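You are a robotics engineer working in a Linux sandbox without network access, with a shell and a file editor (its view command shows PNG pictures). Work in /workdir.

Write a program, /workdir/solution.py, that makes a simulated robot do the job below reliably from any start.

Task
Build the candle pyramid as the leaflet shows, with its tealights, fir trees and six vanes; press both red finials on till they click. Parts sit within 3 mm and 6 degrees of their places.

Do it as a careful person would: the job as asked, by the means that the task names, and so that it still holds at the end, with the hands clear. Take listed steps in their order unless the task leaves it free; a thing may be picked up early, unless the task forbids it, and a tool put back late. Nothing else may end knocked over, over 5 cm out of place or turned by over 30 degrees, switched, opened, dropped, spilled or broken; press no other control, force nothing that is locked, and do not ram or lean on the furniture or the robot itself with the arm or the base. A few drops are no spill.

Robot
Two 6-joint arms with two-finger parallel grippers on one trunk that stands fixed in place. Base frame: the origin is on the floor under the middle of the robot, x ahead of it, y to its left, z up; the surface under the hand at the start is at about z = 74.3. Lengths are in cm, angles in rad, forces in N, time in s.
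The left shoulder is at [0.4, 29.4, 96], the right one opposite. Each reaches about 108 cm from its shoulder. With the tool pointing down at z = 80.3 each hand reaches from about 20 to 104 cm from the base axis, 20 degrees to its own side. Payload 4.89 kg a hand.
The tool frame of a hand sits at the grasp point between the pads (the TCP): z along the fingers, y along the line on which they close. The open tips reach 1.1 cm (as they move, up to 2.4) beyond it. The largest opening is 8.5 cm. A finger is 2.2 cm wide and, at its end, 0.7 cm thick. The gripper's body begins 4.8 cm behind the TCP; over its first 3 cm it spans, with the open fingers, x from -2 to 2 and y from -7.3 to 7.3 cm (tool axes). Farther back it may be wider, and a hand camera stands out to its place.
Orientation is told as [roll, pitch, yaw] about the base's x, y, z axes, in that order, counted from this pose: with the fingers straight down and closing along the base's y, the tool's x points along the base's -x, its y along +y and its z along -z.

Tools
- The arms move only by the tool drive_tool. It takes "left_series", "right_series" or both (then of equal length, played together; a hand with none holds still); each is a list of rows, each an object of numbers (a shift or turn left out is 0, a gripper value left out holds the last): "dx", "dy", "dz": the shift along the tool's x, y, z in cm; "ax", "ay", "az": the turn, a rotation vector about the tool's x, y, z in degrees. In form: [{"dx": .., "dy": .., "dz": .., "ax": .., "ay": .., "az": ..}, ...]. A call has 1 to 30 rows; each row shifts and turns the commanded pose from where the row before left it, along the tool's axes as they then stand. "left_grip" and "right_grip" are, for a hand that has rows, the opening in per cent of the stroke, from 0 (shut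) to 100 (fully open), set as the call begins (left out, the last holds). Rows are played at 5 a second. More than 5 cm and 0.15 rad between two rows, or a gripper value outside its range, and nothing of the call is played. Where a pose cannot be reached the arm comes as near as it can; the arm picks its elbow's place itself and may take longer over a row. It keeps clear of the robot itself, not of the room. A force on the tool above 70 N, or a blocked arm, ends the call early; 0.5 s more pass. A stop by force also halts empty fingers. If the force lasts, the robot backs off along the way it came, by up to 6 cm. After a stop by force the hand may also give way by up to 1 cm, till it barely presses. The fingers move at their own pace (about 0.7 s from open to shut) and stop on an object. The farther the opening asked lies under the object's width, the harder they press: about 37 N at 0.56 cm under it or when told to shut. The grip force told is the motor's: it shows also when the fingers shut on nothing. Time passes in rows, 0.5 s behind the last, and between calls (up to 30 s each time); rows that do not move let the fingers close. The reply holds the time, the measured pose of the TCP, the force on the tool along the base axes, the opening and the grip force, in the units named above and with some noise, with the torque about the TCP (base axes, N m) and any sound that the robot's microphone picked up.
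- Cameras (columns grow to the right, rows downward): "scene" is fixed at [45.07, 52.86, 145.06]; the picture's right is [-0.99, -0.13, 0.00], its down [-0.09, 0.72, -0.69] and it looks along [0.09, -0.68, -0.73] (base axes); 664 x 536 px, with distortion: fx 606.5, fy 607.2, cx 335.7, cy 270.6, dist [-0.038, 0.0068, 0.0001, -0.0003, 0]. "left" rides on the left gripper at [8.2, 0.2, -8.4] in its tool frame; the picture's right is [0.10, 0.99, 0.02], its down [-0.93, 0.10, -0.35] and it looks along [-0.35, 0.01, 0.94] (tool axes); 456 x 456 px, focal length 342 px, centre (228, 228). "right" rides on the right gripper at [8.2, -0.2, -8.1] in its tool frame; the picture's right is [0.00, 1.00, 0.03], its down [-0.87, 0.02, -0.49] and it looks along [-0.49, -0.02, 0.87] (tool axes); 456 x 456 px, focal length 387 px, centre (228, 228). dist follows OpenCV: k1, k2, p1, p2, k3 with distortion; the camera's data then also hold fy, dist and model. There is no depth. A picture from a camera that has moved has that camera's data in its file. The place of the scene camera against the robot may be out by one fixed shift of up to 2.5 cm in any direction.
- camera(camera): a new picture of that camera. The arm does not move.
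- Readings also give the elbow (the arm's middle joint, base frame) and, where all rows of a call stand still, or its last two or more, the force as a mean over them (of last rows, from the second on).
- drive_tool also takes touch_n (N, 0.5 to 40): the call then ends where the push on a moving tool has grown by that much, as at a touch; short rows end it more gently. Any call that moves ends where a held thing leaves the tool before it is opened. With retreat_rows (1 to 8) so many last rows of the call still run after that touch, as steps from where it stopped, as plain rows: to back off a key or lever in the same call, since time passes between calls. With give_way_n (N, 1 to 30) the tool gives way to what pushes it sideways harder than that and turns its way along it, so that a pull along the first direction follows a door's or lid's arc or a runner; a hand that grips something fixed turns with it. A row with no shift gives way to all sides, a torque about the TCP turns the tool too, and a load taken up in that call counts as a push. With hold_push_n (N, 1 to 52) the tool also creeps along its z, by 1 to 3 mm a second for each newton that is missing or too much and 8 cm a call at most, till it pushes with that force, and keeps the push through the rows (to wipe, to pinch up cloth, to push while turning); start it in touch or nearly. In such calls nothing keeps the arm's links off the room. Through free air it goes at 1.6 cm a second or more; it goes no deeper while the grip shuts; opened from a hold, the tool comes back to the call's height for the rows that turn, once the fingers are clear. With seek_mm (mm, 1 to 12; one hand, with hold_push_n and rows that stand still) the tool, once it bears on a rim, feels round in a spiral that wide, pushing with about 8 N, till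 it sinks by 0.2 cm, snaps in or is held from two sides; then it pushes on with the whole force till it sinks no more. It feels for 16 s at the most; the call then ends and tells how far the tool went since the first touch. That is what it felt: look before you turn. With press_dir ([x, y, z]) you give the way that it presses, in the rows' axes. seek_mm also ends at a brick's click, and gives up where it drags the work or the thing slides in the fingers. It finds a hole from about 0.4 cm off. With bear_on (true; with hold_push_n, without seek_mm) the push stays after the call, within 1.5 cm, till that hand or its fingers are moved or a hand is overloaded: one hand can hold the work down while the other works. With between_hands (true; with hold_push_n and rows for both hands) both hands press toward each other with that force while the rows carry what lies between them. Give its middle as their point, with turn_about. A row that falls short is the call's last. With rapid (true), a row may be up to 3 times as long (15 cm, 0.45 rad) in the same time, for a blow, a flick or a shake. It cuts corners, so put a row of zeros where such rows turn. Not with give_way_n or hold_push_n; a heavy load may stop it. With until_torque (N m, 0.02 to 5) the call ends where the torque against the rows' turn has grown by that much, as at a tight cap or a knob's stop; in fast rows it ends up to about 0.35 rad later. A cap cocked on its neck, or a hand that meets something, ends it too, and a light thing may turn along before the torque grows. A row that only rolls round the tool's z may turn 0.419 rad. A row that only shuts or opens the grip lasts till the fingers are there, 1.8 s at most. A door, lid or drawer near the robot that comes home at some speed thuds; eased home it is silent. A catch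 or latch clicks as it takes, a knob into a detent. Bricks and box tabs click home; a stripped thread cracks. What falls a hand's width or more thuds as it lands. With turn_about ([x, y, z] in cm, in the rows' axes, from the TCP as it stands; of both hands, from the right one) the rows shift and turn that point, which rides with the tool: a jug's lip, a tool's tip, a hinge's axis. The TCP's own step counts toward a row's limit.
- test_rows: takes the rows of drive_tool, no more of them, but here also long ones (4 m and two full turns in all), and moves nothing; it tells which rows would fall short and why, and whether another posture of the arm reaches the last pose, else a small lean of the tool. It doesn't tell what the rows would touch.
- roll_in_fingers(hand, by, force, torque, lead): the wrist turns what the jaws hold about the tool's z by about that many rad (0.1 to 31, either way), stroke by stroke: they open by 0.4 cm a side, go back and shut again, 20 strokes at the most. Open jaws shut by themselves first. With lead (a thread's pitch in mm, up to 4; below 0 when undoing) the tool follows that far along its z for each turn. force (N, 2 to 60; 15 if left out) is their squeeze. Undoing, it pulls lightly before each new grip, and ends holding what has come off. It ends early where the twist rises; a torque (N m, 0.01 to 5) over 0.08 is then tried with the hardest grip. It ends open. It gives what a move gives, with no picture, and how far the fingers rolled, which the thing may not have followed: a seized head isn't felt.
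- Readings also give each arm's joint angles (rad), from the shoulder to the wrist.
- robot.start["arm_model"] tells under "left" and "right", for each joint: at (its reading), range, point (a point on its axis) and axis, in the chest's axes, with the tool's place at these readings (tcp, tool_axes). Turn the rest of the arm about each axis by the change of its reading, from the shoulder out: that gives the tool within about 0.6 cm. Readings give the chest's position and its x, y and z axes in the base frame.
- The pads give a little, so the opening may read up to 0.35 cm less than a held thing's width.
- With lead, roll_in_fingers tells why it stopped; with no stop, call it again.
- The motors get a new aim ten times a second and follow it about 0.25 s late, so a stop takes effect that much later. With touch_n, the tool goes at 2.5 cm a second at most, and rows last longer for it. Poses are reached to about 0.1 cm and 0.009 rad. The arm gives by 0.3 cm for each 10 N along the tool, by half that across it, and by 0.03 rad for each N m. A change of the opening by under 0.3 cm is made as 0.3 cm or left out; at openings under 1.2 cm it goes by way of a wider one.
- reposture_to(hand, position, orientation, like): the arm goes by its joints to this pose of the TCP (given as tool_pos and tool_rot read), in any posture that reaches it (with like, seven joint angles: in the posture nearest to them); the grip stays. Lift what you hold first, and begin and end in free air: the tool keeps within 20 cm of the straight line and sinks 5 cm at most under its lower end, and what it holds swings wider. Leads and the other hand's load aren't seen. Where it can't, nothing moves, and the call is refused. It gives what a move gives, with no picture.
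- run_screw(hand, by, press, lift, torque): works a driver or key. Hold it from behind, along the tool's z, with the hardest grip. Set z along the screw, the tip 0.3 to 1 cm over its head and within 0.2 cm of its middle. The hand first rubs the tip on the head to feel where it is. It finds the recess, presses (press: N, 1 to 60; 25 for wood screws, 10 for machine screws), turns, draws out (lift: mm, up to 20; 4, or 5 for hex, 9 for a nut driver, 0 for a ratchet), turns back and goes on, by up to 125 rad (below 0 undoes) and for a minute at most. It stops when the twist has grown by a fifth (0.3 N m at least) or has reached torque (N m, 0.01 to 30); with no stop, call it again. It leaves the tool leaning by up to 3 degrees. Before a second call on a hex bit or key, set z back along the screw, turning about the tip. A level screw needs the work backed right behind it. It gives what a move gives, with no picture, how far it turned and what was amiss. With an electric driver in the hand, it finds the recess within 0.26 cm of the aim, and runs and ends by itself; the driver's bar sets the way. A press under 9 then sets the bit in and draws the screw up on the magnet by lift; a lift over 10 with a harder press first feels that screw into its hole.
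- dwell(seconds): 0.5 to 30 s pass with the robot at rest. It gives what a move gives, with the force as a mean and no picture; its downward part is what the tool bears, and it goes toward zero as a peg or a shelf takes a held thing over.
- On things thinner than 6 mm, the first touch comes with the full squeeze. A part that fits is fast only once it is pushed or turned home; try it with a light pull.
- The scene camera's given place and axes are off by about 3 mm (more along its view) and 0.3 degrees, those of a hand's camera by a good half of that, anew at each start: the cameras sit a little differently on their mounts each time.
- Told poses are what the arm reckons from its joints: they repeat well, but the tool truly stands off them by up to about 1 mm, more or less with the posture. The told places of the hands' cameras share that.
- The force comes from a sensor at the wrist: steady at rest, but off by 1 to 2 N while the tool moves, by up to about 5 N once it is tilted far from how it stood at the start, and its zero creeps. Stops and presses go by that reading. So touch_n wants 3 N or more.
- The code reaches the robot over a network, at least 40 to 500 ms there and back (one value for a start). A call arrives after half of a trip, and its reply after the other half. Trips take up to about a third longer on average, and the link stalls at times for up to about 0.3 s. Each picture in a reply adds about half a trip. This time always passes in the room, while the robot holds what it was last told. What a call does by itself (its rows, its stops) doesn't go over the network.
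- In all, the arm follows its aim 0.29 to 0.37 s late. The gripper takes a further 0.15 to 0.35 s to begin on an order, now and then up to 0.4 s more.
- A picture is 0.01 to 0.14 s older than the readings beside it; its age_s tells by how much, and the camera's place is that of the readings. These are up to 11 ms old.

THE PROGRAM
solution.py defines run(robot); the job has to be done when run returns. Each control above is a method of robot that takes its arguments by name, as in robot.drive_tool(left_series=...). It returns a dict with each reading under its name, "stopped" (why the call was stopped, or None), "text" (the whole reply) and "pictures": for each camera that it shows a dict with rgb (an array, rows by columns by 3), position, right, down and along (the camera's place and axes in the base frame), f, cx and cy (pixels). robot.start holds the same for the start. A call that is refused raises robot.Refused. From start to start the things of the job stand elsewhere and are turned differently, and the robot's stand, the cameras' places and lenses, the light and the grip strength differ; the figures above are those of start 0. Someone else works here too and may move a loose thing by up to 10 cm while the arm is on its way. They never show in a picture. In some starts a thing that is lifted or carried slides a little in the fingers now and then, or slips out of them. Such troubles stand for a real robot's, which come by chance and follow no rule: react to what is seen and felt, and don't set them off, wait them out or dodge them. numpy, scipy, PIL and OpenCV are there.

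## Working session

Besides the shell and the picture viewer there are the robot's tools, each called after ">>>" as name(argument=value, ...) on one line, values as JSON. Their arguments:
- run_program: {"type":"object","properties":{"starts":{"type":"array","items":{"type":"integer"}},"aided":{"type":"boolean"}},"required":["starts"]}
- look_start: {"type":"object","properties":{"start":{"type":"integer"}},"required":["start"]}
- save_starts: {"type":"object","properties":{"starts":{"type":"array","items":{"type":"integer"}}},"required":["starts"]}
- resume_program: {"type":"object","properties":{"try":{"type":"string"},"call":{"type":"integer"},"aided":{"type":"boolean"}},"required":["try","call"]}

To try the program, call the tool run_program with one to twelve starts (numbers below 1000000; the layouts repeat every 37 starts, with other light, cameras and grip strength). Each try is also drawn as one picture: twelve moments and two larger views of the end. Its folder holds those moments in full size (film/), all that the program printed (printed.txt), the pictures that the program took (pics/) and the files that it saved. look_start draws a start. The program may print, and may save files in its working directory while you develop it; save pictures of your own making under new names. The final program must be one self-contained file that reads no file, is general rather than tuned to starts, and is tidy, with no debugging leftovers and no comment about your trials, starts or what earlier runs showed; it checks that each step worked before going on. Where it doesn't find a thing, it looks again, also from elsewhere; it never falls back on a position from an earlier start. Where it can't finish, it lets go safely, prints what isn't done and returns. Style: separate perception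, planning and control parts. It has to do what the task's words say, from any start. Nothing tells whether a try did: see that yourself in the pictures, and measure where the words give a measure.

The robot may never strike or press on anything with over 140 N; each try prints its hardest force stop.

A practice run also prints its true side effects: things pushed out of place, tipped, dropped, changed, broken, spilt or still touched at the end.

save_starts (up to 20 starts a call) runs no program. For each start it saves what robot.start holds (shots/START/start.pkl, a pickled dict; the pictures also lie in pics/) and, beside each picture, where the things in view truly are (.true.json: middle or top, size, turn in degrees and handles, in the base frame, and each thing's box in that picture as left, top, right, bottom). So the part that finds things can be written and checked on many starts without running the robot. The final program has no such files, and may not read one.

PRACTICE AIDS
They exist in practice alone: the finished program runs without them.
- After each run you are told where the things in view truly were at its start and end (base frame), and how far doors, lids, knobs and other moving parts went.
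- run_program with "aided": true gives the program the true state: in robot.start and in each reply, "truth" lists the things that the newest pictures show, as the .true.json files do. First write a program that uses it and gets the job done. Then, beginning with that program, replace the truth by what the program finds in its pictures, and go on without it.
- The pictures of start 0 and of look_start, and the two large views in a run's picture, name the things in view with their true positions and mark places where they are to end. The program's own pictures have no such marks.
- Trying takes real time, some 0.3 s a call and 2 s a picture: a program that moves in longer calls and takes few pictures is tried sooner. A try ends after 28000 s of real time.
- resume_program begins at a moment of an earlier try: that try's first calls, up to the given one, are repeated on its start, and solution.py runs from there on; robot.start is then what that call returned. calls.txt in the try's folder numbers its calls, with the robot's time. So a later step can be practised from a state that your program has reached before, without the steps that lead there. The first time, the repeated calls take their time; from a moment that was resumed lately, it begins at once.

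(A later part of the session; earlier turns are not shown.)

View /workdir/v/a.png

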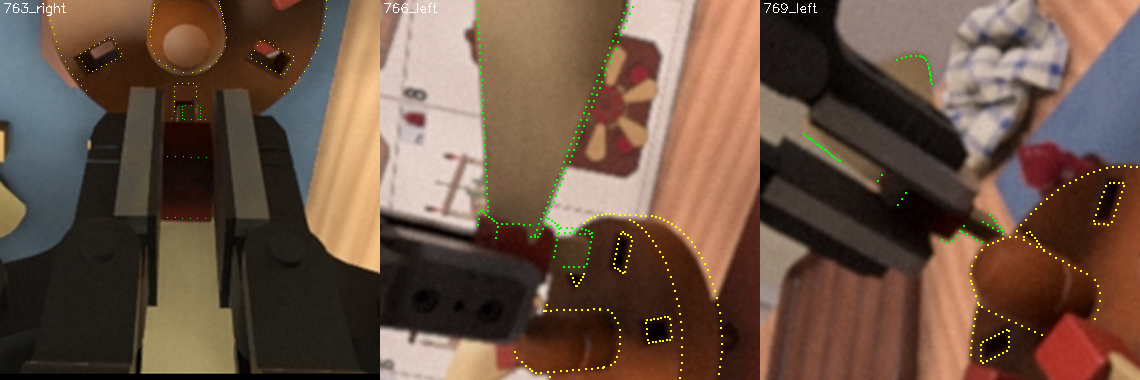

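```bash
cd /workdir && wc -l src/*.py && ls dev runs
```

```text
    16 src/00_head.py
   374 src/10_geometry.py
   174 src/20_models.py
   297 src/30_fit.py
    47 src/35_calibrate.py
   269 src/40_find.py
    63 src/42_track.py
   108 src/45_scene.py
   144 src/50_kinematics.py
   149 src/55_routes.py
   291 src/60_grasps.py
    85 src/65_matings.py
   201 src/70_control.py
   430 src/80_job.py
  2648 total
dev:
D.py
build.py
camstat.py
core0.py
dbg_route.py
dry.py
dry2.py
e.py
ed.py
fake.py
fit2.py
fitbase.py
lay.pkl
lay.py
lg.sh
lib0.py
mont.py
mount36.npy
par.sh
rect.py
sb.sh
shapes0.py
show.py
survey0.py
surveymont.py
t.py
t2.py
t3.py
t_cal.py
t_col.py
t_find.py
t_hold.py
t_ov.py
t_plan.py
t_shape.py
test1.py
wrap.py

runs:
003_start0
004_start36
005_start0
005_start17
005_start24
006_start0
006_start17
006_start24
007_start0
008_start1
008_start12
008_start14
008_start2
008_start25
008_start3
008_start30
008_start4
008_start5
008_start8
009_start0
010_start0
011_start0
012_start0
013_start1
013_start2
014_start1
015_start1
016_start2
016_start3
017_start2
017_start3
018_start0
018_start1
018_start24
018_start30
019_start24
```

```bash
cd /workdir && cat src/80_job.py
```

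```text
# ============================================================================ the job

# Views of each hand's half of the board: target, distance, direction to the camera (x counts
# outward), and the wrist's spin where the calibration needs a certain one.
OVERVIEW = [((30, -7), 46, (0, -0.1, 1), 0), ((28, -10), 42, (0.45, -0.5, 1), 0), ((30, -8), 44, (-0.6, -0.5, 1), 0),
            ((8, -12), 42, (0, -0.15, 1), 0), ((0, -3), 38, (-0.45, 0, 1), 90), ((0, 0), 25, (0, -1, 1), 0),
            ((0, -3), 36, (0.2, 0.1, 1), -90)]
WATCH_ELEVATION = {"crossbar": 20, "finial": 20, "hub": 8, "vane": 40}
NUDGES = 0.1 * np.array([0 * EX, 0 * EX, EX, -EX, EY, -EY])
PATIENCE = 9


class Builder:
    """Builds the pyramid part by part, looking before and after each step."""

    def __init__(self, robot):
        self.rig, self.shunned, self.tries_with_grip = Rig(robot), [], 0

    @property
    def scene(self):
        return self.rig.scene

    @property
    def holder(self):
        return next((hand for hand in self.rig.hands if hand.load), None)

    def build(self):
        self.persist(self.survey)
        for _ in range(3):
            for kind in JOINTS:
                while self.scene.free_seats(kind):
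                    NOTE("state", self)
                    self.persist(self.install, kind)
                if kind == "finial":
                    self.persist(self.secure_finials)
            self.persist(self.audit)
            if not self.undone():
                return
        raise Setback("the pyramid does not pass its last check")

    def undone(self):
        built = [part.kind for part in self.scene.built()] if self.scene else []
        jobs = [f"{count - built.count(kind)} x {kind}" for kind, count in COUNTS.items() if built.count(kind) < count]
        return jobs + ["the click of a finial"] * (self.rig.snaps < built.count("finial"))

    def stand_down(self):
        """Lays down what is held and takes the hands clear."""
        if self.holder:
            self.set_down(self.holder)
        self.rig.untangle()

    def persist(self, step, *arguments):
        """Tries a step until it works, each time with what the last try has shown."""
        self.shunned = []
        trouble = None
        for _ in range(PATIENCE):
            try:
                if isinstance(trouble, NoWay):
                    self.rig.untangle()
                if isinstance(trouble, LostSight):
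                    self.find_pyramid()
                return step(*arguments)
            except Setback as setback:
                print(f"Setback: {setback}.")
                trouble = setback
        raise trouble

    def install(self, kind):
        if self.holder and self.tries_with_grip >= 3:
            self.set_down(self.holder)
        if not self.holder:
            self.search()
            self.take_up(kind)
        plan = plan_seat(self.holder, self.scene, self.shunned)
        if plan is None and kind == "vane":
            self.hand_over(self.holder)
            plan = plan_seat(self.holder, self.scene, self.shunned)
        for _ in range(4):
            if plan and plan.turn:
                self.turn_rotor(plan.seat.carrier, plan.turn)
                plan = plan_seat(self.holder, self.scene, self.shunned)
        if plan is None or plan.turn:
            self.set_down(self.holder)
            raise Setback(f"the {kind} needs another grip")
        self.put_in(self.holder, plan.seat, plan.tool)

    # ------------------------------------------------------------------------ looking

    def overview(self, hand):
        board, outward = self.scene.base.pose, np.array([-hand.kinematics.mirror[1], 1, 1])
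        views = [self.rig.look(hand, apply(board, outward * [*target, 0]), distance,
                               toward(board[:3, :3] @ (outward * direction), spin * DEG, 3 if spin else 0.5))
                 for target, distance, direction, spin in OVERVIEW]
        self.rig.park(hand)
        return views

    def survey(self):
        """Finds the base plate, calibrates the cameras on it and finds the parts."""
        rig = self.rig
        pictures = dict(rig.robot.start["pictures"])
        for hand in rig.hands:
            rig.rise(hand, hand.rest[2, 3])
        if rig.scene:
            for hand in rig.hands:
                rig.park(hand)
            pictures = {name: rig.robot.camera(camera=name)["pictures"][name] for name in pictures}
        rig.scene = Scene(Body(BASE, rough_base([View(p, told_pose(p), name) for name, p in pictures.items()])))
        rig.scene.unseen = UNSURVEYED
        rig.park(rig.hands[1])
        views = [view for hand in rig.hands for view in self.overview(hand)]
        fit = calibrate(views)
        NOTE("calibrated", fit.support(), views)
        if fit.support() < 0.35:
            raise Setback("the base plate is not clearly seen")
        for view, pose in [(view, fit.camera(k)) for k, view in enumerate(views)]:
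            view.pose, rig.palettes[view.camera] = pose, view.palette
        for hand in rig.hands:
            hand.correction = hand.correction @ fit.mount(hand.side)
        rig.scene = Scene(fit.bodies[0])
        self.collect(views, WHOLE_TABLE)

    def missing(self):
        known = [part.kind for part in self.scene.loose + self.scene.built()]
        return {kind: COUNTS[kind] - known.count(kind) for kind in RESTS if known.count(kind) < COUNTS[kind]}

    def collect(self, views, area):
        scene = self.scene
        for kind, count in self.missing().items():
            scene.loose += find_parts(kind, count, views, scene.base, scene.loose + scene.built(), area)
        NOTE("collected", self.missing(), views, scene)

    def search(self):
        """Looks for parts that were lost sight of: round where they were, then all over the table."""
        rig, scene = self.rig, self.scene
        if len(scene.lost) > 2:
            self.find_pyramid()
        while scene.lost:
            part = scene.lost.pop()
            if part.kind not in self.missing():
                continue
            area, top = scene.area_round(part.middle, 15), local(scene.base.pose, part.point(part.shape.bounds[1]))[2]
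            for hand in rig.hands:
                rig.rise(hand, scene.base.pose[2, 3] + top + 8)
            scene.unseen = [Shape([box(*area, TABLE_Z, min(top, 2 * part.shape.radius))], spacing=5.0)]
            hand = min(rig.hands, key=lambda each: norm(each.rest[:3, 3] - part.middle))
            target = np.r_[part.middle[:2], scene.base.pose[2, 3] - 1]
            try:
                views = self.look_down(hand, target)
            finally:
                scene.unseen = []
            self.collect(views, area)

    def find_pyramid(self):
        """Finds the base plate again, in case the board has been shifted with all that is on it."""
        rig, scene = self.rig, self.scene
        for hand in rig.hands:
            rig.rise(hand, hand.pose[2, 3] + 4)
        if self.holder:
            rig.park(self.holder)
        views = self.look_down(next(hand for hand in rig.hands if not hand.load), scene.base.middle)
        rough = scene.base.at(rough_base(views, [scene.base.pose[2, 3]]))
        fit = max((Fit([(guess, spread((1, 1, 0.05), (0.05, 0.05, 4)))], views, jitter=ARM_PLAY)
                   .run((7, 5, 4), (3, 2, 1.5), (1.5, 1)) for guess in (scene.base, rough)), key=Fit.support)
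        NOTE("pyramid", fit.support(), apart(fit.bodies[0].pose, scene.base.pose), views)
        if fit.support() > 0.25:
            scene.move_board(fit.bodies[0].pose)

    def look_down(self, hand, target):
        return [self.rig.look(hand, target, 38, toward(wanted)) for wanted in ((-0.4, 0.5, 1), (0.1, 0, 1), (-0.4, -0.5, 1))]

    def check_loose(self, view):
        """Notices parts that someone has moved."""
        gone = [part for part in self.scene.loose if is_gone(part, view, self.scene.things(part))]
        NOTE("checked", [part.kind for part in gone], view, self.scene)
        for part in gone:
            self.scene.lose(part)
        if gone:
            raise Setback(f"a {gone[0].kind} is no longer where it was")

    def inspect(self, hand, part):
        """Takes a close look at a loose part."""
        others = self.scene.things(part)
        points = np.array([part.middle, part.point(0, 0, part.shape.middle[2])]) + 0.4 * EZ
        views = self.rig.look_round(hand, points, 50, others)
        found, rating = best_fit(variants(part), views, others, ground=self.scene.base, close=True)
        NOTE("inspected", part.kind, rating, apart(found.pose, part.pose), tilt_of(found.pose) / DEG, views, part, found, others)
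        if rating < 0.15:
            self.scene.lose(part)
            raise Setback(f"a {part.kind} is not where it was")
        part.pose = found.pose

    def refit(self, views, *bodies):
        """Brings the poses of a part and of its carrier up to date; returns their ratings."""
        scene, loads = self.scene, [hand.load for hand in self.rig.hands if hand.load]
        rotors = {body: scene.built(RIDERS[body.kind]) for body in bodies if body.kind in RIDERS}
        for rotor, riders in rotors.items():
            if riders:
                scene.move(rotor, rotor.pose @ turn(EZ * spin_of(rotor, riders, views, scene.things() + loads)))
        others = [body for body in scene.things() + loads if body not in bodies]
        guesses = [best_fit(slid(body), views, scene.things(), close_play, close=True)[0]
                   if body.holder and len(views) > 1 else body for body in bodies]
        fits = fit_together(guesses, views, others, [rotor for rotor in rotors if not rotors[rotor]])
        NOTE("refit", [(b.kind, r, local(b.pose, f.pose[:3, 3]), turn_vector(inverse(b.pose) @ f.pose) / DEG) for b, (f, r) in zip(bodies, fits)], views, bodies, fits, others)
        for body, (found, rating) in reversed(list(zip(bodies, fits))):
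            if rating > 0.15:
                scene.move(body, found.pose)
        return [rating for _, rating in fits]

    def is_seated(self, seat, views):
        """Whether the seat's part sits right. In doubt it looks closely; a part that doesn't is struck off."""
        rig, scene, part = self.rig, self.scene, seat.part
        if self.refit(views, part, seat.carrier)[0] > 0.15 and seat.is_met:
            return True
        hand = min(rig.hands, key=lambda each: norm(each.rest[:3, 3] - part.middle))
        top = seat.perches()[0].point(0, 0, 0.8 * part.shape.bounds[1][2])
        views = rig.look_round(hand, top[None], 30, scene.things(part), count=3)
        self.refit(views, seat.carrier)
        guesses = [guess for perch in seat.perches() for guess in variants(perch)] + [part]
        found, rating = best_fit(guesses, views, scene.things(part), lambda _: spread(0.4, 8), close=True)
        NOTE("inspected", part.kind, rating, apart(found.pose, part.pose), tilt_of(found.pose) / DEG, views, part, found, scene.things(part))
        part.pose = found.pose
        if rating > 0.15 and seat.is_met:
            return True
        scene.empty(seat)
        (scene.loose if rating > 0.2 else scene.lost).append(part)
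        return False

    def audit(self):
        """Looks the whole pyramid over from both sides."""
        rig, scene, views = self.rig, self.scene, []
        rig.untangle()
        for hand in rig.hands:
            for wanted in hand.kinematics.mirror * [(-0.9, 0.3, 0.45), (0.1, 0.9, 0.7)]:
                views.append(rig.look(hand, scene.base.point(0, 0, 10), 32, toward(wanted)))
            rig.park(hand)
        for seat in list(scene.seats):
            if seat.part and not self.is_seated(seat, views):
                print(f"A {seat.kind} has left its place.")

    # ------------------------------------------------------------------------ handling

    def close_on(self, hand, tool, grasp, gently=False):
        """Feels its way to the tool pose and grips; lets go again if nothing of that width is there."""
        rig = self.rig
        blocked = rig.slide(hand, tool @ shift(0, 0, -0.6), 0.5, 4) or rig.slide(hand, tool, 0.2, 4)
        if not blocked or apart(hand.pose, tool) < 0.3:
            if gently:
                rig.grip_gently(hand, grasp.width)
            else:
                rig.set_fingers(hand, grasp.width - 0.8)
            NOTE("gripped", blocked, grasp.width, hand.opening, hand.squeeze, hand.force)
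            if hand.grips and abs(hand.opening - grasp.width) < 0.45:
                return
            rig.set_fingers(hand, max(grasp.opening, hand.opening + 0.6))
        rig.back_off(hand)
        raise Setback("the fingers met something" if blocked else "the grip missed")

    def take_up(self, kind):
        rig, scene = self.rig, self.scene
        if not any(part.kind == kind for part in scene.loose):
            self.collect([view for hand in rig.hands for view in self.overview(hand)], WHOLE_TABLE)
        plan = plan_pickup([part for part in scene.loose if part.kind == kind], kind, rig.hands, scene, self.shunned)
        self.inspect(plan.hand, plan.part)
        plan = plan_pickup([plan.part], kind, rig.hands, scene, self.shunned)
        hand, part = plan.hand, plan.part
        NOTE("pickup", kind, hand.side, plan.cost, plan.grasp.width, angle_between(plan.tool[:3, 2], -EZ) / DEG, plan.tool[:3, 3])
        rig.go(hand, plan.tool @ shift(0, 0, -APPROACH), plan.grasp.opening)
        self.check_loose(rig.view(hand))
        self.shunned.append(plan.tool)
        self.close_on(hand, plan.tool, plan.grasp, gently=kind == "tealight")
        scene.loose.remove(part)
        hand.load, self.tries_with_grip = Body(part.shape, plan.grasp.held, part.scale, hand.side), 0
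        rig.slide(hand, shift(0, 0, max(4, lift_of(kind))) @ hand.aim, 0.7)
        self.check_load(hand)

    def check_load(self, hand):
        """Makes sure that the hand has its part, and sees how it lies in the fingers."""
        if not hand.grips:
            part = self.release(hand)
            self.scene.lost.append(part)
            raise Slipped(f"the {part.kind} is not in the fingers")
        self.refit([self.rig.view(hand)], hand.load)

    def release(self, hand):
        part = hand.unload()
        self.rig.set_fingers(hand, max(hand.opening + 0.9, 1.25))
        return part

    def set_down(self, hand):
        tool = plan_set_down(hand, self.rig.hands, self.scene)
        self.rig.go(hand, shift(0, 0, 3) @ tool)
        self.rig.slide(hand, shift(0, 0, -0.5) @ tool, 0.2, 4)
        self.scene.lost.append(self.release(hand))
        self.rig.back_off(hand)

    def hand_over(self, giver):
        """Passes a vane to the other hand, which takes it by the end of its blade."""
        rig, taker, vane = self.rig, self.rig.partner(giver), giver.load
        self.tries_with_grip += 1
        rig.go(giver, plan_handover(giver, taker, self.scene, self.shunned)[0])
        views = [rig.view(giver)]
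        views += rig.look_round(taker, apply(giver.pose, vane.point(np.array([[0, 0, 0.4], [6, 0, 1]]))), 20, [], views)
        if self.refit(views, vane)[0] < 0.15:
            raise Setback("the vane is not clearly seen")
        give, grasp = plan_handover(giver, taker, self.scene, self.shunned)
        self.shunned.append(give)
        rig.go(giver, give)
        if not rig.travel(taker, give @ vane.pose @ grasp.tool @ shift(0, 0, -APPROACH), grasp.opening):
            rig.untangle()
            rig.go(giver, give)
            rig.go(taker, give @ vane.pose @ grasp.tool @ shift(0, 0, -APPROACH), grasp.opening)
        self.refit(views[1:] + [rig.view(giver), rig.view(taker)], vane)
        self.close_on(taker, giver.pose @ vane.pose @ grasp.tool, grasp)
        taker.load, self.tries_with_grip = Body(vane.shape, grasp.held, vane.scale, taker.side), 0
        self.release(giver)
        rig.back_off(giver)
        self.check_load(taker)

    def turn_rotor(self, rotor, angle):
        """Turns the turntable or the hub with the free hand."""
        rig, hand = self.rig, self.rig.partner(self.holder)
        rig.park(self.holder)
        grasp, tools = plan_turning(hand, rotor, angle, self.scene)
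        NOTE("turning", rotor.kind, angle / DEG, len(tools))
        rig.go(hand, tools[0] @ shift(0, 0, -APPROACH), grasp.opening)
        self.close_on(hand, tools[0], grasp)
        try:
            rig.drive(hand, tools[1:])
        finally:
            self.scene.move(rotor, hand.aim @ inverse(tools[0]) @ rotor.pose)
            rig.set_fingers(hand, grasp.opening)
            rig.back_off(hand)
        self.refit([rig.view(hand)], rotor)

    def watch(self, hand, mating, count=2):
        """Views of a mating by the hand that holds the part and by the other one."""
        rig, views = self.rig, [self.rig.view(hand)]
        screens = self.scene.things(mating.target) + [hand.fingers()]
        elevation = WATCH_ELEVATION.get(mating.seat.kind, 32)
        return views + rig.look_round(rig.partner(hand), mating.points(hand), elevation, screens, views, count)

    def engage(self, hand, mating):
        """Lines the nose up over the mouth by sight and feels it in."""
        rig, scene = self.rig, self.scene
        for nudge in NUDGES:
            rig.slide(hand, mating.tool(hand, mating.standoff, scene), 0.5, 4)
            held, target = self.refit(self.watch(hand, mating), hand.load, mating.target)
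            if held < 0.15:
                self.check_load(hand)
            elif target < 0.15:
                raise LostSight(f"the place of the {hand.load.kind} is not seen")
            hover, nose = mating.tool(hand, mating.standoff, scene), hand.load.point(mating.nose)
            miss = norm(apply(hover, nose) - apply(hand.pose, nose))
            if held < 0.15 or miss > 1 or apart(hand.pose, hover) > 1.5:
                raise Setback(f"the {hand.load.kind} is not over its place")
            if miss > 0.5:
                continue
            if (rig.centre(hand, shift(nudge) @ mating.tool(hand, 0.35, scene), nose)
                    and self.feel_in(hand, mating.axis, mating.height(hand) + mating.depth)):
                return
            rig.slide(hand, shift((mating.standoff - mating.height(hand)) * mating.axis) @ hand.aim)
        raise Setback(f"the {hand.load.kind} does not go in")

    def feel_in(self, hand, axis, distance):
        """Sinks gently by a distance, for as long as the part gives way; says if it got there."""
        start, goal = hand.pose, shift(-(distance + 0.1) * axis) @ hand.aim
        left = distance
        while True:
            touched = self.rig.slide(hand, goal, 0.13, 4)
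            before, left = left, distance - dot((start - hand.pose)[:3, 3], axis)
            NOTE("felt", touched, distance, left, hand.force)
            if not touched or left < 0.12 or before - left < 0.1:
                return left < 0.25

    def lower_in(self, hand, seat):
        rig, scene, snaps = self.rig, self.scene, self.rig.snaps
        for mating in plan_matings(hand, seat, scene):
            self.engage(hand, mating)
        if seat.kind == "crossbar":
            mating.slant = 0
            rig.slide(hand, mating.tool(hand, 0.5 - seat.depth, scene), 0.15, 8)
            self.feel_in(hand, mating.axis, mating.height(hand) + seat.depth)
        if seat.kind == "finial" and rig.snaps == snaps:
            rig.press(hand, -mating.axis)

    def put_in(self, hand, seat, tool):
        rig, scene, above = self.rig, self.scene, shift(0, 0, lift_of(seat.kind)) @ tool
        self.shunned.append(tool)
        rig.go(hand, above)
        self.tries_with_grip += 1
        try:
            self.lower_in(hand, seat)
            part = self.release(hand)
        except Slipped:
            part = scene.lost.pop()
            rig.set_fingers(hand, hand.opening + 1.7)
        except Setback:
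            rig.rise(hand, above[2, 3])
            raise
        scene.fill(seat, part)
        rig.back_off(hand)
        if not self.is_seated(seat, [rig.view(each) for each in rig.hands]):
            raise Setback(f"the {seat.kind} does not sit in its place")

    def secure_finials(self):
        """Presses the finials from above until each has been heard to click."""
        rig, finials = self.rig, self.scene.built("finial")
        for finial in sorted(finials, key=lambda part: -part.middle[2]):
            if rig.snaps < len(finials):
                plan = plan_pressing(finial, rig.hands, self.scene)
                rig.go(plan.hand, plan.tool @ shift(0, 0, -APPROACH), plan.grasp.opening)
                self.close_on(plan.hand, plan.tool, plan.grasp)
                rig.press(plan.hand, -EZ)
                rig.set_fingers(plan.hand, plan.grasp.opening)
                rig.back_off(plan.hand)


def run(robot):
    builder = Builder(robot)
    try:
        builder.build()
        print("The pyramid is built.")
    except Setback as setback:
        print(f"Stopped: {setback}. Not done: {', '.join(builder.undone()) or 'the last check'}.")
    try:
        builder.persist(builder.stand_down)
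    except Setback as setback:
        print(f"The hands could not be cleared: {setback}.")
```

```bash
cd /workdir && cat src/60_grasps.py src/65_matings.py
```

```text
APPROACH, TURNING_COST, REGRIP_COST = 4.5, 3.0, 16.0


@dataclass(eq=False)
class Grasp:
    """A tool pose in a part's frame, the width between the pads, and a cost in seconds.

    Where the pads meet the part's faces at an angle, normal is that of the faces.
    """
    tool: np.ndarray
    width: float
    cost: float
    gap: float = 1.0
    normal: np.ndarray = None

    @property
    def opening(self):
        return self.width + self.gap

    @property
    def held(self):
        """The part's pose in the tool frame once the pads have squared it up."""
        normal = EY if self.normal is None else self.normal @ self.tool[:3, :3]
        return about(tip_reach(self.width) * EZ, turn_onto(normal, np.sign(normal[1]) * EY)) @ inverse(self.tool)


def pinches(tips, closing, approach, width, cost, gap=1.0, normal=None):
    """The two grasps, half a turn apart, that put the middle of the finger tips at a point."""
    origin = np.asarray(tips) - tip_reach(width) * unit(approach)
    return [Grasp(frame(origin, side * closing, approach), width, cost, gap, normal) for side in (1, -1)]


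def with_narrow(grasps):
    """The grasps, and each of them again with the fingers hardly wider than the part."""
    return grasps + [replace(grasp, cost=grasp.cost + 5, gap=0.5) for grasp in grasps]


def leaning_pinches(scale, half_width, height, costs, x=0.0, deeper=0.0, beyond=np.inf):
    """Grasps across a part's y axis, by their lean from its z axis (costs maps degrees to cost).

    The pads' lowest corner is at the given height, and they reach no more than so far beyond
    the axis, which leaves room for the ground under a lying part.
    """
    grasps = []
    for degrees, cost in costs.items():
        sine, cosine, side = np.sin(abs(degrees) * DEG), np.cos(degrees * DEG), -1 if degrees < 0 else 1
        corner = np.interp(abs(degrees), (0, 15, 30, 60, 90), (-1.1, -0.6, -0.3, 0.3, 0.8)) + deeper * sine
        corner = min(corner, scale * beyond - 2.2 * max(cosine, 0))
        tips = [scale * x + side * (corner + 1.1 * cosine), 0, scale * height + 1.1 * sine]
        grasps += pinches(tips, EY, [side * sine, 0, -cosine], 2 * scale * half_width, cost)
    return grasps


def blade_pinches(scale, x, y, degrees, depth, cost, twist=0, gap=1.0):
    """Grasps on a blade's faces, from the given direction in its plane, past a point by depth."""
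    blade = BLADE @ shift(x, y, 0) @ turn(EX * twist * DEG)
    approach = -blade[:3, :3] @ heading(degrees * DEG)
    return pinches(scale * blade[:3, 3] + depth * approach, blade[:3, 2], approach, 0.24 * scale, cost, gap, BLADE[:3, 2])


def vane_pickups(vane):
    """Grasps that lift a vane as it lies and leave the end of its blade to the other hand."""
    scale, grasps = vane.scale, []
    for edge, lean, twist, depth in itertools.product((1, -1), (0, 20, -20), (0, 12, -12, 24, -24), (0.55, 0.1)):
        grasps += blade_pinches(scale, 2.5, edge * 0.6, edge * (90 + lean), depth,
                                4.3 - 6 * depth + abs(twist) / 8 + abs(lean) / 20, twist, 0.9 + abs(twist) / 50)
    for end, lean, twist, depth in itertools.product((1, -1), (0, 20, -20), (0, 15, -15), (0.6, 0.2)):
        block = shift(scale * np.array([0.15, 0, 0.9])) @ turn(EX * twist * DEG) @ turn(EY * lean * DEG)
        grasps += pinches(apply(block, [-1.1, 0, -end * depth]), block[:3, 1], -end * block[:3, 2], 1.1 * scale,
                          2.4 - 4 * depth + abs(twist) / 8 + abs(lean) / 20, 1.1 + abs(twist) / 50, EY)
    for face, x, lean, twist, depth in itertools.product((1, -1), (2.9, 3.8), (0, 20, -20), (0, 12, -12), (0.6, 0.3)):
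        blade = shift(scale * apply(BLADE, x * EX)) @ turn(EX * (BLADE_PITCH + twist * DEG)) @ turn(EY * lean * DEG)
        grasps += pinches(apply(blade, [-1.1, 0, -face * (depth + abs(twist) / 45)]), blade[:3, 1], -face * blade[:3, 2],
                          2 * scale * blade_half_width(x), 5 + x - 3 * depth + abs(twist) / 8 + abs(lean) / 20)
    down = -unit(vane.pose[2, :3] * [0, 1, 1])
    if abs(down[1]) > 0.9:
        across = cross(EX, down)
        corners = scale * np.vstack(vane.shape.hulls[:2])
        ends = (corners @ across).min(), (corners @ across).max()
        tips = np.mean(ends) * across + ((corners @ down).max() - 0.15) * down
        grasps += pinches(tips, across, -vane.pose[2, :3], ends[1] - ends[0], 4.5, normal=EZ)
    return grasps


@lru_cache(maxsize=None)
def grasps_of(kind, scale):
    """The grasps with which a part can be put into the pyramid."""
    lean = lambda *sizes, **options: leaning_pinches(scale, *sizes, **options)
    if kind == "tealight":
        return with_narrow(lean(1.85, 0.72, {0: 0, 15: 2, 30: 5}))
    if kind == "turntable":
        return (lean(0.666, 5.5, {40: 0.5, 55: 0, 70: 1, 90: 3}, deeper=0.8)
                + lean(0.285, 17.2, {0: 3, 20: 3, 40: 4}, deeper=0.8))
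    if kind == "tree":
        return (lean(1.147, 1.15, {25: 0.5, 35: 0, 45: 0.3, 55: 1})
                + with_narrow(lean(1.147, 1.0, {55: 4, 65: 3, 75: 3, 90: 4, 105: 5}, beyond=0.95)))
    if kind == "post":
        return (lean(0.958, 11.7, {0: 0, 15: 0.3, 30: 0.6, 45: 1}) + lean(0.862, 7.5, {45: 1.5, 60: 1.5}, deeper=0.5)
                + lean(0.862, 7.5, {60: 3, 75: 3, 90: 4}, beyond=0.8))
    if kind == "crossbar":
        return [grasp for x, cost in ((3.5, 0), (5, 0.5), (6.5, 2), (2.5, 1.5))
                for grasp in lean(1.237, 0.1, {k: cost + abs(k) / 15 for k in (0, 20, -20, 40, -40)}, x=x)]
    if kind == "finial":
        return with_narrow(lean(0.92, 0.12, {0: 0, 30: 4, 50: 3, 60: 1, 70: 0, 80: 0.3, 90: 1, 105: 3}, beyond=0.75)
                           + lean(0.81, 1.3, {75: 9, 90: 8, 105: 9}, beyond=0.6))
    if kind == "hub":
        return lean(0.844, 1.6, {0: 0, 15: 0.5, 30: 1, 45: 2})
    return [grasp for degrees in (-20, 0, 20, 40, 60)
            for grasp in blade_pinches(scale, 6.1, 0, degrees, 1.1, abs(degrees - 10) / 20) if grasp.tool[2, 0] > 0]


def symmetries(kind):
    """The turns about its z axis that leave a part as it is."""
    return np.array([turn(EZ * angle * DEG) for angle in range(0, 360, {"vane": 360, "crossbar": 180}.get(kind, 15))])


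def working_costs(hand, tools, width, gap, lift, scene, without=()):
    """The cost of working at each tool pose, backing off from it and lifting; inf if it can't be.

    The fingers stand at the width there, and wider by the gap.
    """
    kinematics = hand.kinematics
    stages = np.array([tools, tools @ shift(0, 0, -1.5), tools @ shift(0, 0, -APPROACH), shift(0, 0, lift) @ tools, tools])
    slack = kinematics.slack(stages).reshape(len(stages), -1).min(0)
    costs, reached = np.full(len(tools), np.inf), slack > 0.06
    if reached.any():
        opened, radii = kinematics.spheres(stages[:3, reached], width + gap)
        centres = np.vstack([opened, kinematics.spheres(stages[3:, reached], width)[0]])
        room, floor = (clearances(bodies, centres, radii, 1.0).reshape(len(stages), reached.sum(), -1).min((0, 2))
                       for bodies in (scene.things(*without), scene.furniture()))
        _, pitch, roll, spin, _, _ = kinematics.solve(tools[reached]).T
        posture = 0.3 * spin ** 2 + roll ** 2 + 2 * np.maximum(pitch, 0) + 15 * np.maximum(0.35 - slack[reached], 0)
        elbow_room = sphere_gaps(centres[:reached.sum(), radii > 3], radii[radii > 3], *hand.neighbour).min(1)
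        costs[reached] = np.where((np.minimum(room, floor) > 0.03) & (elbow_room > 6), posture + 8 * (1 - room) ** 3, np.inf)
    return costs


def lift_of(kind):
    """How far above its seat a part is brought in."""
    return {"crossbar": 8.6}.get(kind, JOINTS[kind][2] + 1.2)


@dataclass
class Placing:
    """A seat, the tool pose there, and the angle by which the seat's carrier has to be turned first."""
    cost: float
    seat: Seat
    tool: np.ndarray
    turn: float


def best_placing(hand, kind, tool, width, scene, shunned=()):
    """The best way to put a part on a free seat with a grasp."""
    seats, options = scene.free_seats(kind), []
    carrier, step = seats[0].carrier, {"tree": 45, "vane": 15}.get(kind, 360)
    home = carrier.pose
    for angle in wrap(np.arange(0, 360, step) * DEG):
        if options and min(option.cost for option in options) < TURNING_COST + abs(angle):
            continue
        scene.move(carrier, home @ turn(EZ * angle))
        tools = np.vstack([seat.pose @ symmetries(kind) @ tool for seat in seats])
        costs = working_costs(hand, tools, width, 0.9, lift_of(kind), scene) + shunning(tools, shunned)
        best = costs.argmin()
        options.append(Placing(costs[best] + bool(angle) * (TURNING_COST + abs(angle)),
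                               seats[best * len(seats) // len(tools)], tools[best], angle))
    scene.move(carrier, home)
    return min(options, key=lambda option: option.cost)




@dataclass
class Pickup:
    cost: float
    part: Body
    hand: Hand
    grasp: Grasp
    tool: np.ndarray


def pickups(part, hands, grasps, scene, shunned=()):
    """For each hand and grasp the best way to close on the part, where there is one."""
    for hand, grasp in itertools.product(hands, grasps):
        tools = part.pose @ symmetries(part.kind) @ grasp.tool
        tools = tools[tools[:, 2, 2] < (-0.5 if part.kind == "vane" else 0.1)]
        if len(tools):
            costs = grasp.cost + working_costs(hand, tools, grasp.width, grasp.gap, 4, scene, [part])
            costs += shunning(tools, shunned) + 0.04 * abs(tools[:, 1, 3] - hand.rest[1, 3])
            costs += (0 if part.kind == "vane" else 6) * abs(tools[:, 2, 1])
            if np.isfinite(costs.min()):
                yield Pickup(costs.min(), part, hand, grasp, tools[costs.argmin()])


def plan_pickup(parts, kind, hands, scene, shunned=()):
    """The best way to take up one of the parts, keeping off tool poses that failed before.

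    A grasp that can't put the part in will do for moving it to where a better one is possible.
    """
    @lru_cache(maxsize=None)
    def afterwards(hand, grasp):
        return 0 if kind == "vane" else min(best_placing(hand, kind, grasp.tool, grasp.width, scene).cost, REGRIP_COST)

    best = None
    options = [option for part in parts for option in
               pickups(part, hands, vane_pickups(part) if kind == "vane" else grasps_of(kind, part.scale), scene, shunned)]
    for option in sorted(options, key=lambda each: each.cost):
        if best and option.cost >= best.cost:
            break
        option.cost += afterwards(option.hand, option.grasp)
        best = min(best or option, option, key=lambda each: each.cost)
    if not best:
        raise Setback(f"no way to take up a {kind}" if parts else f"a {kind} is not to be found")
    return best


def plan_pressing(finial, hands, scene):
    """A grasp from above with which a finial that stands on its peg can be pressed home."""
    grasps = leaning_pinches(finial.scale, 0.92, 0.5, {0: 0, 20: 1, 40: 3})
    best = min(pickups(finial, hands, grasps, scene), key=lambda option: option.cost, default=None)
    if not best:
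        raise Setback("no way to press a finial")
    return best


def shunning(tools, shunned):
    """An extra cost for tool poses like those that failed before."""
    return sum(4 * np.exp(-norm((tools - pose)[:, :3, 3]) / 6 - ((tools - pose)[:, :3, :3] ** 2).sum((1, 2)))
               for pose in shunned)


def plan_handover(giver, taker, scene, shunned):
    """Where the giver shows its vane, and the grasp with which the taker gets it there."""
    vane, options = giver.load, []
    ground = scene.base.pose[2, 3]
    places = list(itertools.product(range(32, 73, 10), range(-28, 29, 14), (ground + 12, ground + 22, ground + 36)))
    angles = DEG * np.array(list(itertools.product(range(-80, 21, 20), range(-60, 61, 20), range(-150, 151, 30))))
    swings = taker.kinematics.solve([tool_pose(place, np.zeros(3)) for place in places])[:, 0]
    takes = taker.kinematics.poses(np.array([[*place, swing, *turns] for place, swing in zip(places, swings)
                                             for turns in angles]))
    takes = takes[np.minimum(*map(taker.kinematics.slack, (takes, takes @ shift(0, 0, -APPROACH)))) > 0.3]
    taking = taker.kinematics.travel(taker.pose, takes) + scene.fall_cost(takes[:, :3, 3] + 5 * takes[:, :3, 2])
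    for grasp in grasps_of("vane", vane.scale):
        gives = takes @ inverse(vane.pose @ grasp.tool)
        costs = (grasp.cost + best_placing(taker, "vane", grasp.tool, grasp.width, scene).cost + shunning(gives, shunned)
                 + giver.kinematics.travel(giver.pose, gives) + taking)
        costs[np.minimum(*map(giver.kinematics.slack, (gives, gives @ shift(0, 0, -APPROACH)))) < 0.15] = np.inf
        own, others = hand_spheres(1.5), hand_spheres(round(giver.opening + 1, 1))
        between = sphere_gaps(apply(vane.pose @ grasp.tool, own[:, :3]), own[:, 3], others[:, :3], others[:, 3])
        if (between > np.where(own[:, 3] > 1, 2.0, 0.5)).all():
            options += zip(costs, gives, takes, itertools.repeat(grasp))
    obstacles = scene.obstacles()

    def acceptable(k):
        _, give, take, _ = options[k]
        arms = [hand.spheres([pose, pose @ shift(0, 0, -APPROACH)], 2.0) for hand, pose in ((giver, give), (taker, take))]
        return ((sphere_gaps(*arms[0], *arms[1])[:, arms[0][1] > 3] > 3).all()
                and all(clearances(obstacles, *arm, 5.0).min() > 4 for arm in arms))

    best = cheapest(np.array([option[0] for option in options]), acceptable, 1500)
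    if best is None:
        raise Setback("no place to hand the vane over")
    return options[best][1], options[best][3]


def plan_turning(hand, rotor, angle, scene):
    """A grasp on a rotor's axis and the tool poses that turn it by the angle, or by a part of it."""
    radius, height = {"hub": (0.844, 3.05), "turntable": (0.285, 17.5)}[rotor.kind]
    for stroke in (angle, angle / 2, angle / 3):
        arc = np.array([turn(EZ * part) for part in np.linspace(0, stroke, int(abs(stroke) / 0.1) + 2)])
        options = []
        for grasp in leaning_pinches(rotor.scale, radius, height, {0: 0, 20: 2, 35: 4}):
            tools = rotor.pose @ symmetries(rotor.kind)[:, None] @ arc @ grasp.tool
            costs = sum(working_costs(hand, tools[:, k], grasp.width, grasp.gap, 0, scene, scene.riders(rotor))
                        for k in (0, len(arc) // 2, -1))
            costs[hand.kinematics.slack(tools).reshape(len(tools), -1).min(1) < 0.05] = np.inf
            options.append((grasp.cost + costs.min(), grasp, tools[costs.argmin()]))
        cost, grasp, tools = min(options, key=lambda option: option[0])
        if np.isfinite(cost):
            return grasp, tools
    raise Setback(f"no way to turn the {rotor.kind}")


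def aligned(kind, pose, seat_pose):
    """The pose in which a part sits on its seat, with the least turn from how it is now."""
    if kind in ("vane", "crossbar"):
        return max(seat_pose @ symmetries(kind), key=lambda option: dot(option[:3, 0], pose[:3, 0]))
    goal = turn_onto(pose[:3, 2], seat_pose[:3, 2]) @ pose
    goal[:3, 3] = seat_pose[:3, 3]
    return goal


@dataclass
class Mating:
    """A point of the held part (nose) that has to pass a point of the target (mouth) by a depth."""
    seat: Seat
    target: Body
    nose: np.ndarray
    mouth: np.ndarray
    depth: float
    standoff: float = 1.2
    slant: float = 0.0

    @property
    def axis(self):
        return self.seat.pose[:3, 2]

    def points(self, hand):
        return np.array([apply(hand.pose, hand.load.point(self.nose)), self.target.point(self.mouth)])

    def height(self, hand):
        nose, mouth = self.points(hand)
        return dot(nose - mouth, self.axis)

    def tool(self, hand, height, scene):
        """The tool pose that has the part in line with its seat and the nose so far above the mouth."""
        part, seat_pose = hand.load, self.seat.pose
        if part.kind == "crossbar":
            first, second = (post.point(0, 0, POST_TOP) for post in scene.built("post"))
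            seat_pose = frame(seat_pose[:3, 3], cross(self.axis, first - second), self.axis)
        goal = part.at(aligned(part.kind, hand.pose @ part.pose, seat_pose) @ turn(EY * self.slant))
        offset = self.target.point(self.mouth) + height * self.axis - goal.point(self.nose)
        return shift(offset) @ goal.pose @ inverse(part.pose)


def plan_matings(hand, seat, scene):
    """The steps that seat the held part. The crossbar, held aslant, meets one peg after another."""
    nose = EZ * hand.load.shape.bounds[0][2]
    mouth = apply(seat.offset, nose + JOINTS[seat.kind][2] * EZ)
    if seat.kind != "crossbar":
        return [Mating(seat, seat.carrier, nose, mouth, seat.depth)]
    low, high = sorted(scene.built("post"), key=lambda post: -local(hand.pose @ hand.load.pose, post.middle)[0])
    return [Mating(seat, scene.built("turntable")[0], nose, SPINDLE_TOP * EZ, 2.0),
            Mating(seat, low, POST_X * EX, POST_TOP * EZ, 0.45, 1.0, 3.5 * DEG),
            Mating(seat, high, -POST_X * EX, POST_TOP * EZ, 0.6, 0.5, 3.5 * DEG)]


def plan_seat(hand, scene, shunned):
    """The best placing for the part as it is held, or None."""
    placing = best_placing(hand, hand.load.kind, inverse(hand.load.pose), hand.opening, scene, shunned)
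    return placing if np.isfinite(placing.cost) else None


def resting_turns(part):
    """Turns of the tool in which its part would stay put on a flat ground, each with a cost."""
    turns = np.array([tool_pose(np.zeros(3), (0, pitch, 0)) for pitch in np.arange(-60, 61) * DEG])
    if part.kind == "vane":
        return [(turns[20:-20][np.ptp(carried(turns[20:-20], part.corners)[..., 2], axis=1).argmin()], 0)]
    tilts = angle_between((turns @ part.pose)[:, :3, 2], EZ)
    rests = [0, 93 * DEG] if part.kind in ("tree", "post", "finial") else [0]
    return [(turns[abs(tilts - rest).argmin()], 30 * abs(tilts - rest).min() + 3 * rest) for rest in rests]


def plan_set_down(hand, hands, scene):
    """A tool pose that lays the held part on a free spot of the board, where it is easy to take up again."""
    part, base = hand.load, scene.base
    spots = base.point(np.array(list(itertools.product(range(-34, 35, 2), range(-19, 8, 2), [MAT_Z]))))
    room = clearances(scene.things(), spots + 0.5 * EZ, 0.0, part.shape.radius + 3)
    spots = spots[np.argsort(0.02 * norm(spots - hand.pose[:3, 3]) - room)[:12]]
    tools, costs = [], []
    for (level, cost), yaw in itertools.product(resting_turns(part), range(0, 360, 30)):
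        tool = turn(EZ * yaw * DEG) @ level
        foot = np.r_[apply(tool, part.middle)[:2], apply(tool, part.corners)[:, 2].min()]
        tools += [shift(spot - foot) @ tool for spot in spots]
        costs += [cost] * len(spots)
    tools = np.array(tools)
    costs += working_costs(hand, tools, hand.opening, 0.9, 3, scene)
    costs += 10 * (1 - clearances(scene.things(), carried(tools, part.point(part.shape.skin[::9, :3])), 0.0, 1.0).min(1))
    if not np.isfinite(costs.min()):
        raise Setback(f"no place to set the {part.kind} down")
    tools = tools[np.argsort(costs)][:(costs < costs.min() + 3).sum()]
    if part.kind == "vane" or not scene.free_seats(part.kind):
        return tools[0]
    outcomes = [Body(part.shape, tool @ part.pose, part.scale) for tool in tools[::len(tools) // 16 + 1]]
    return plan_pickup(outcomes, part.kind, hands, scene).part.pose @ inverse(part.pose)
```

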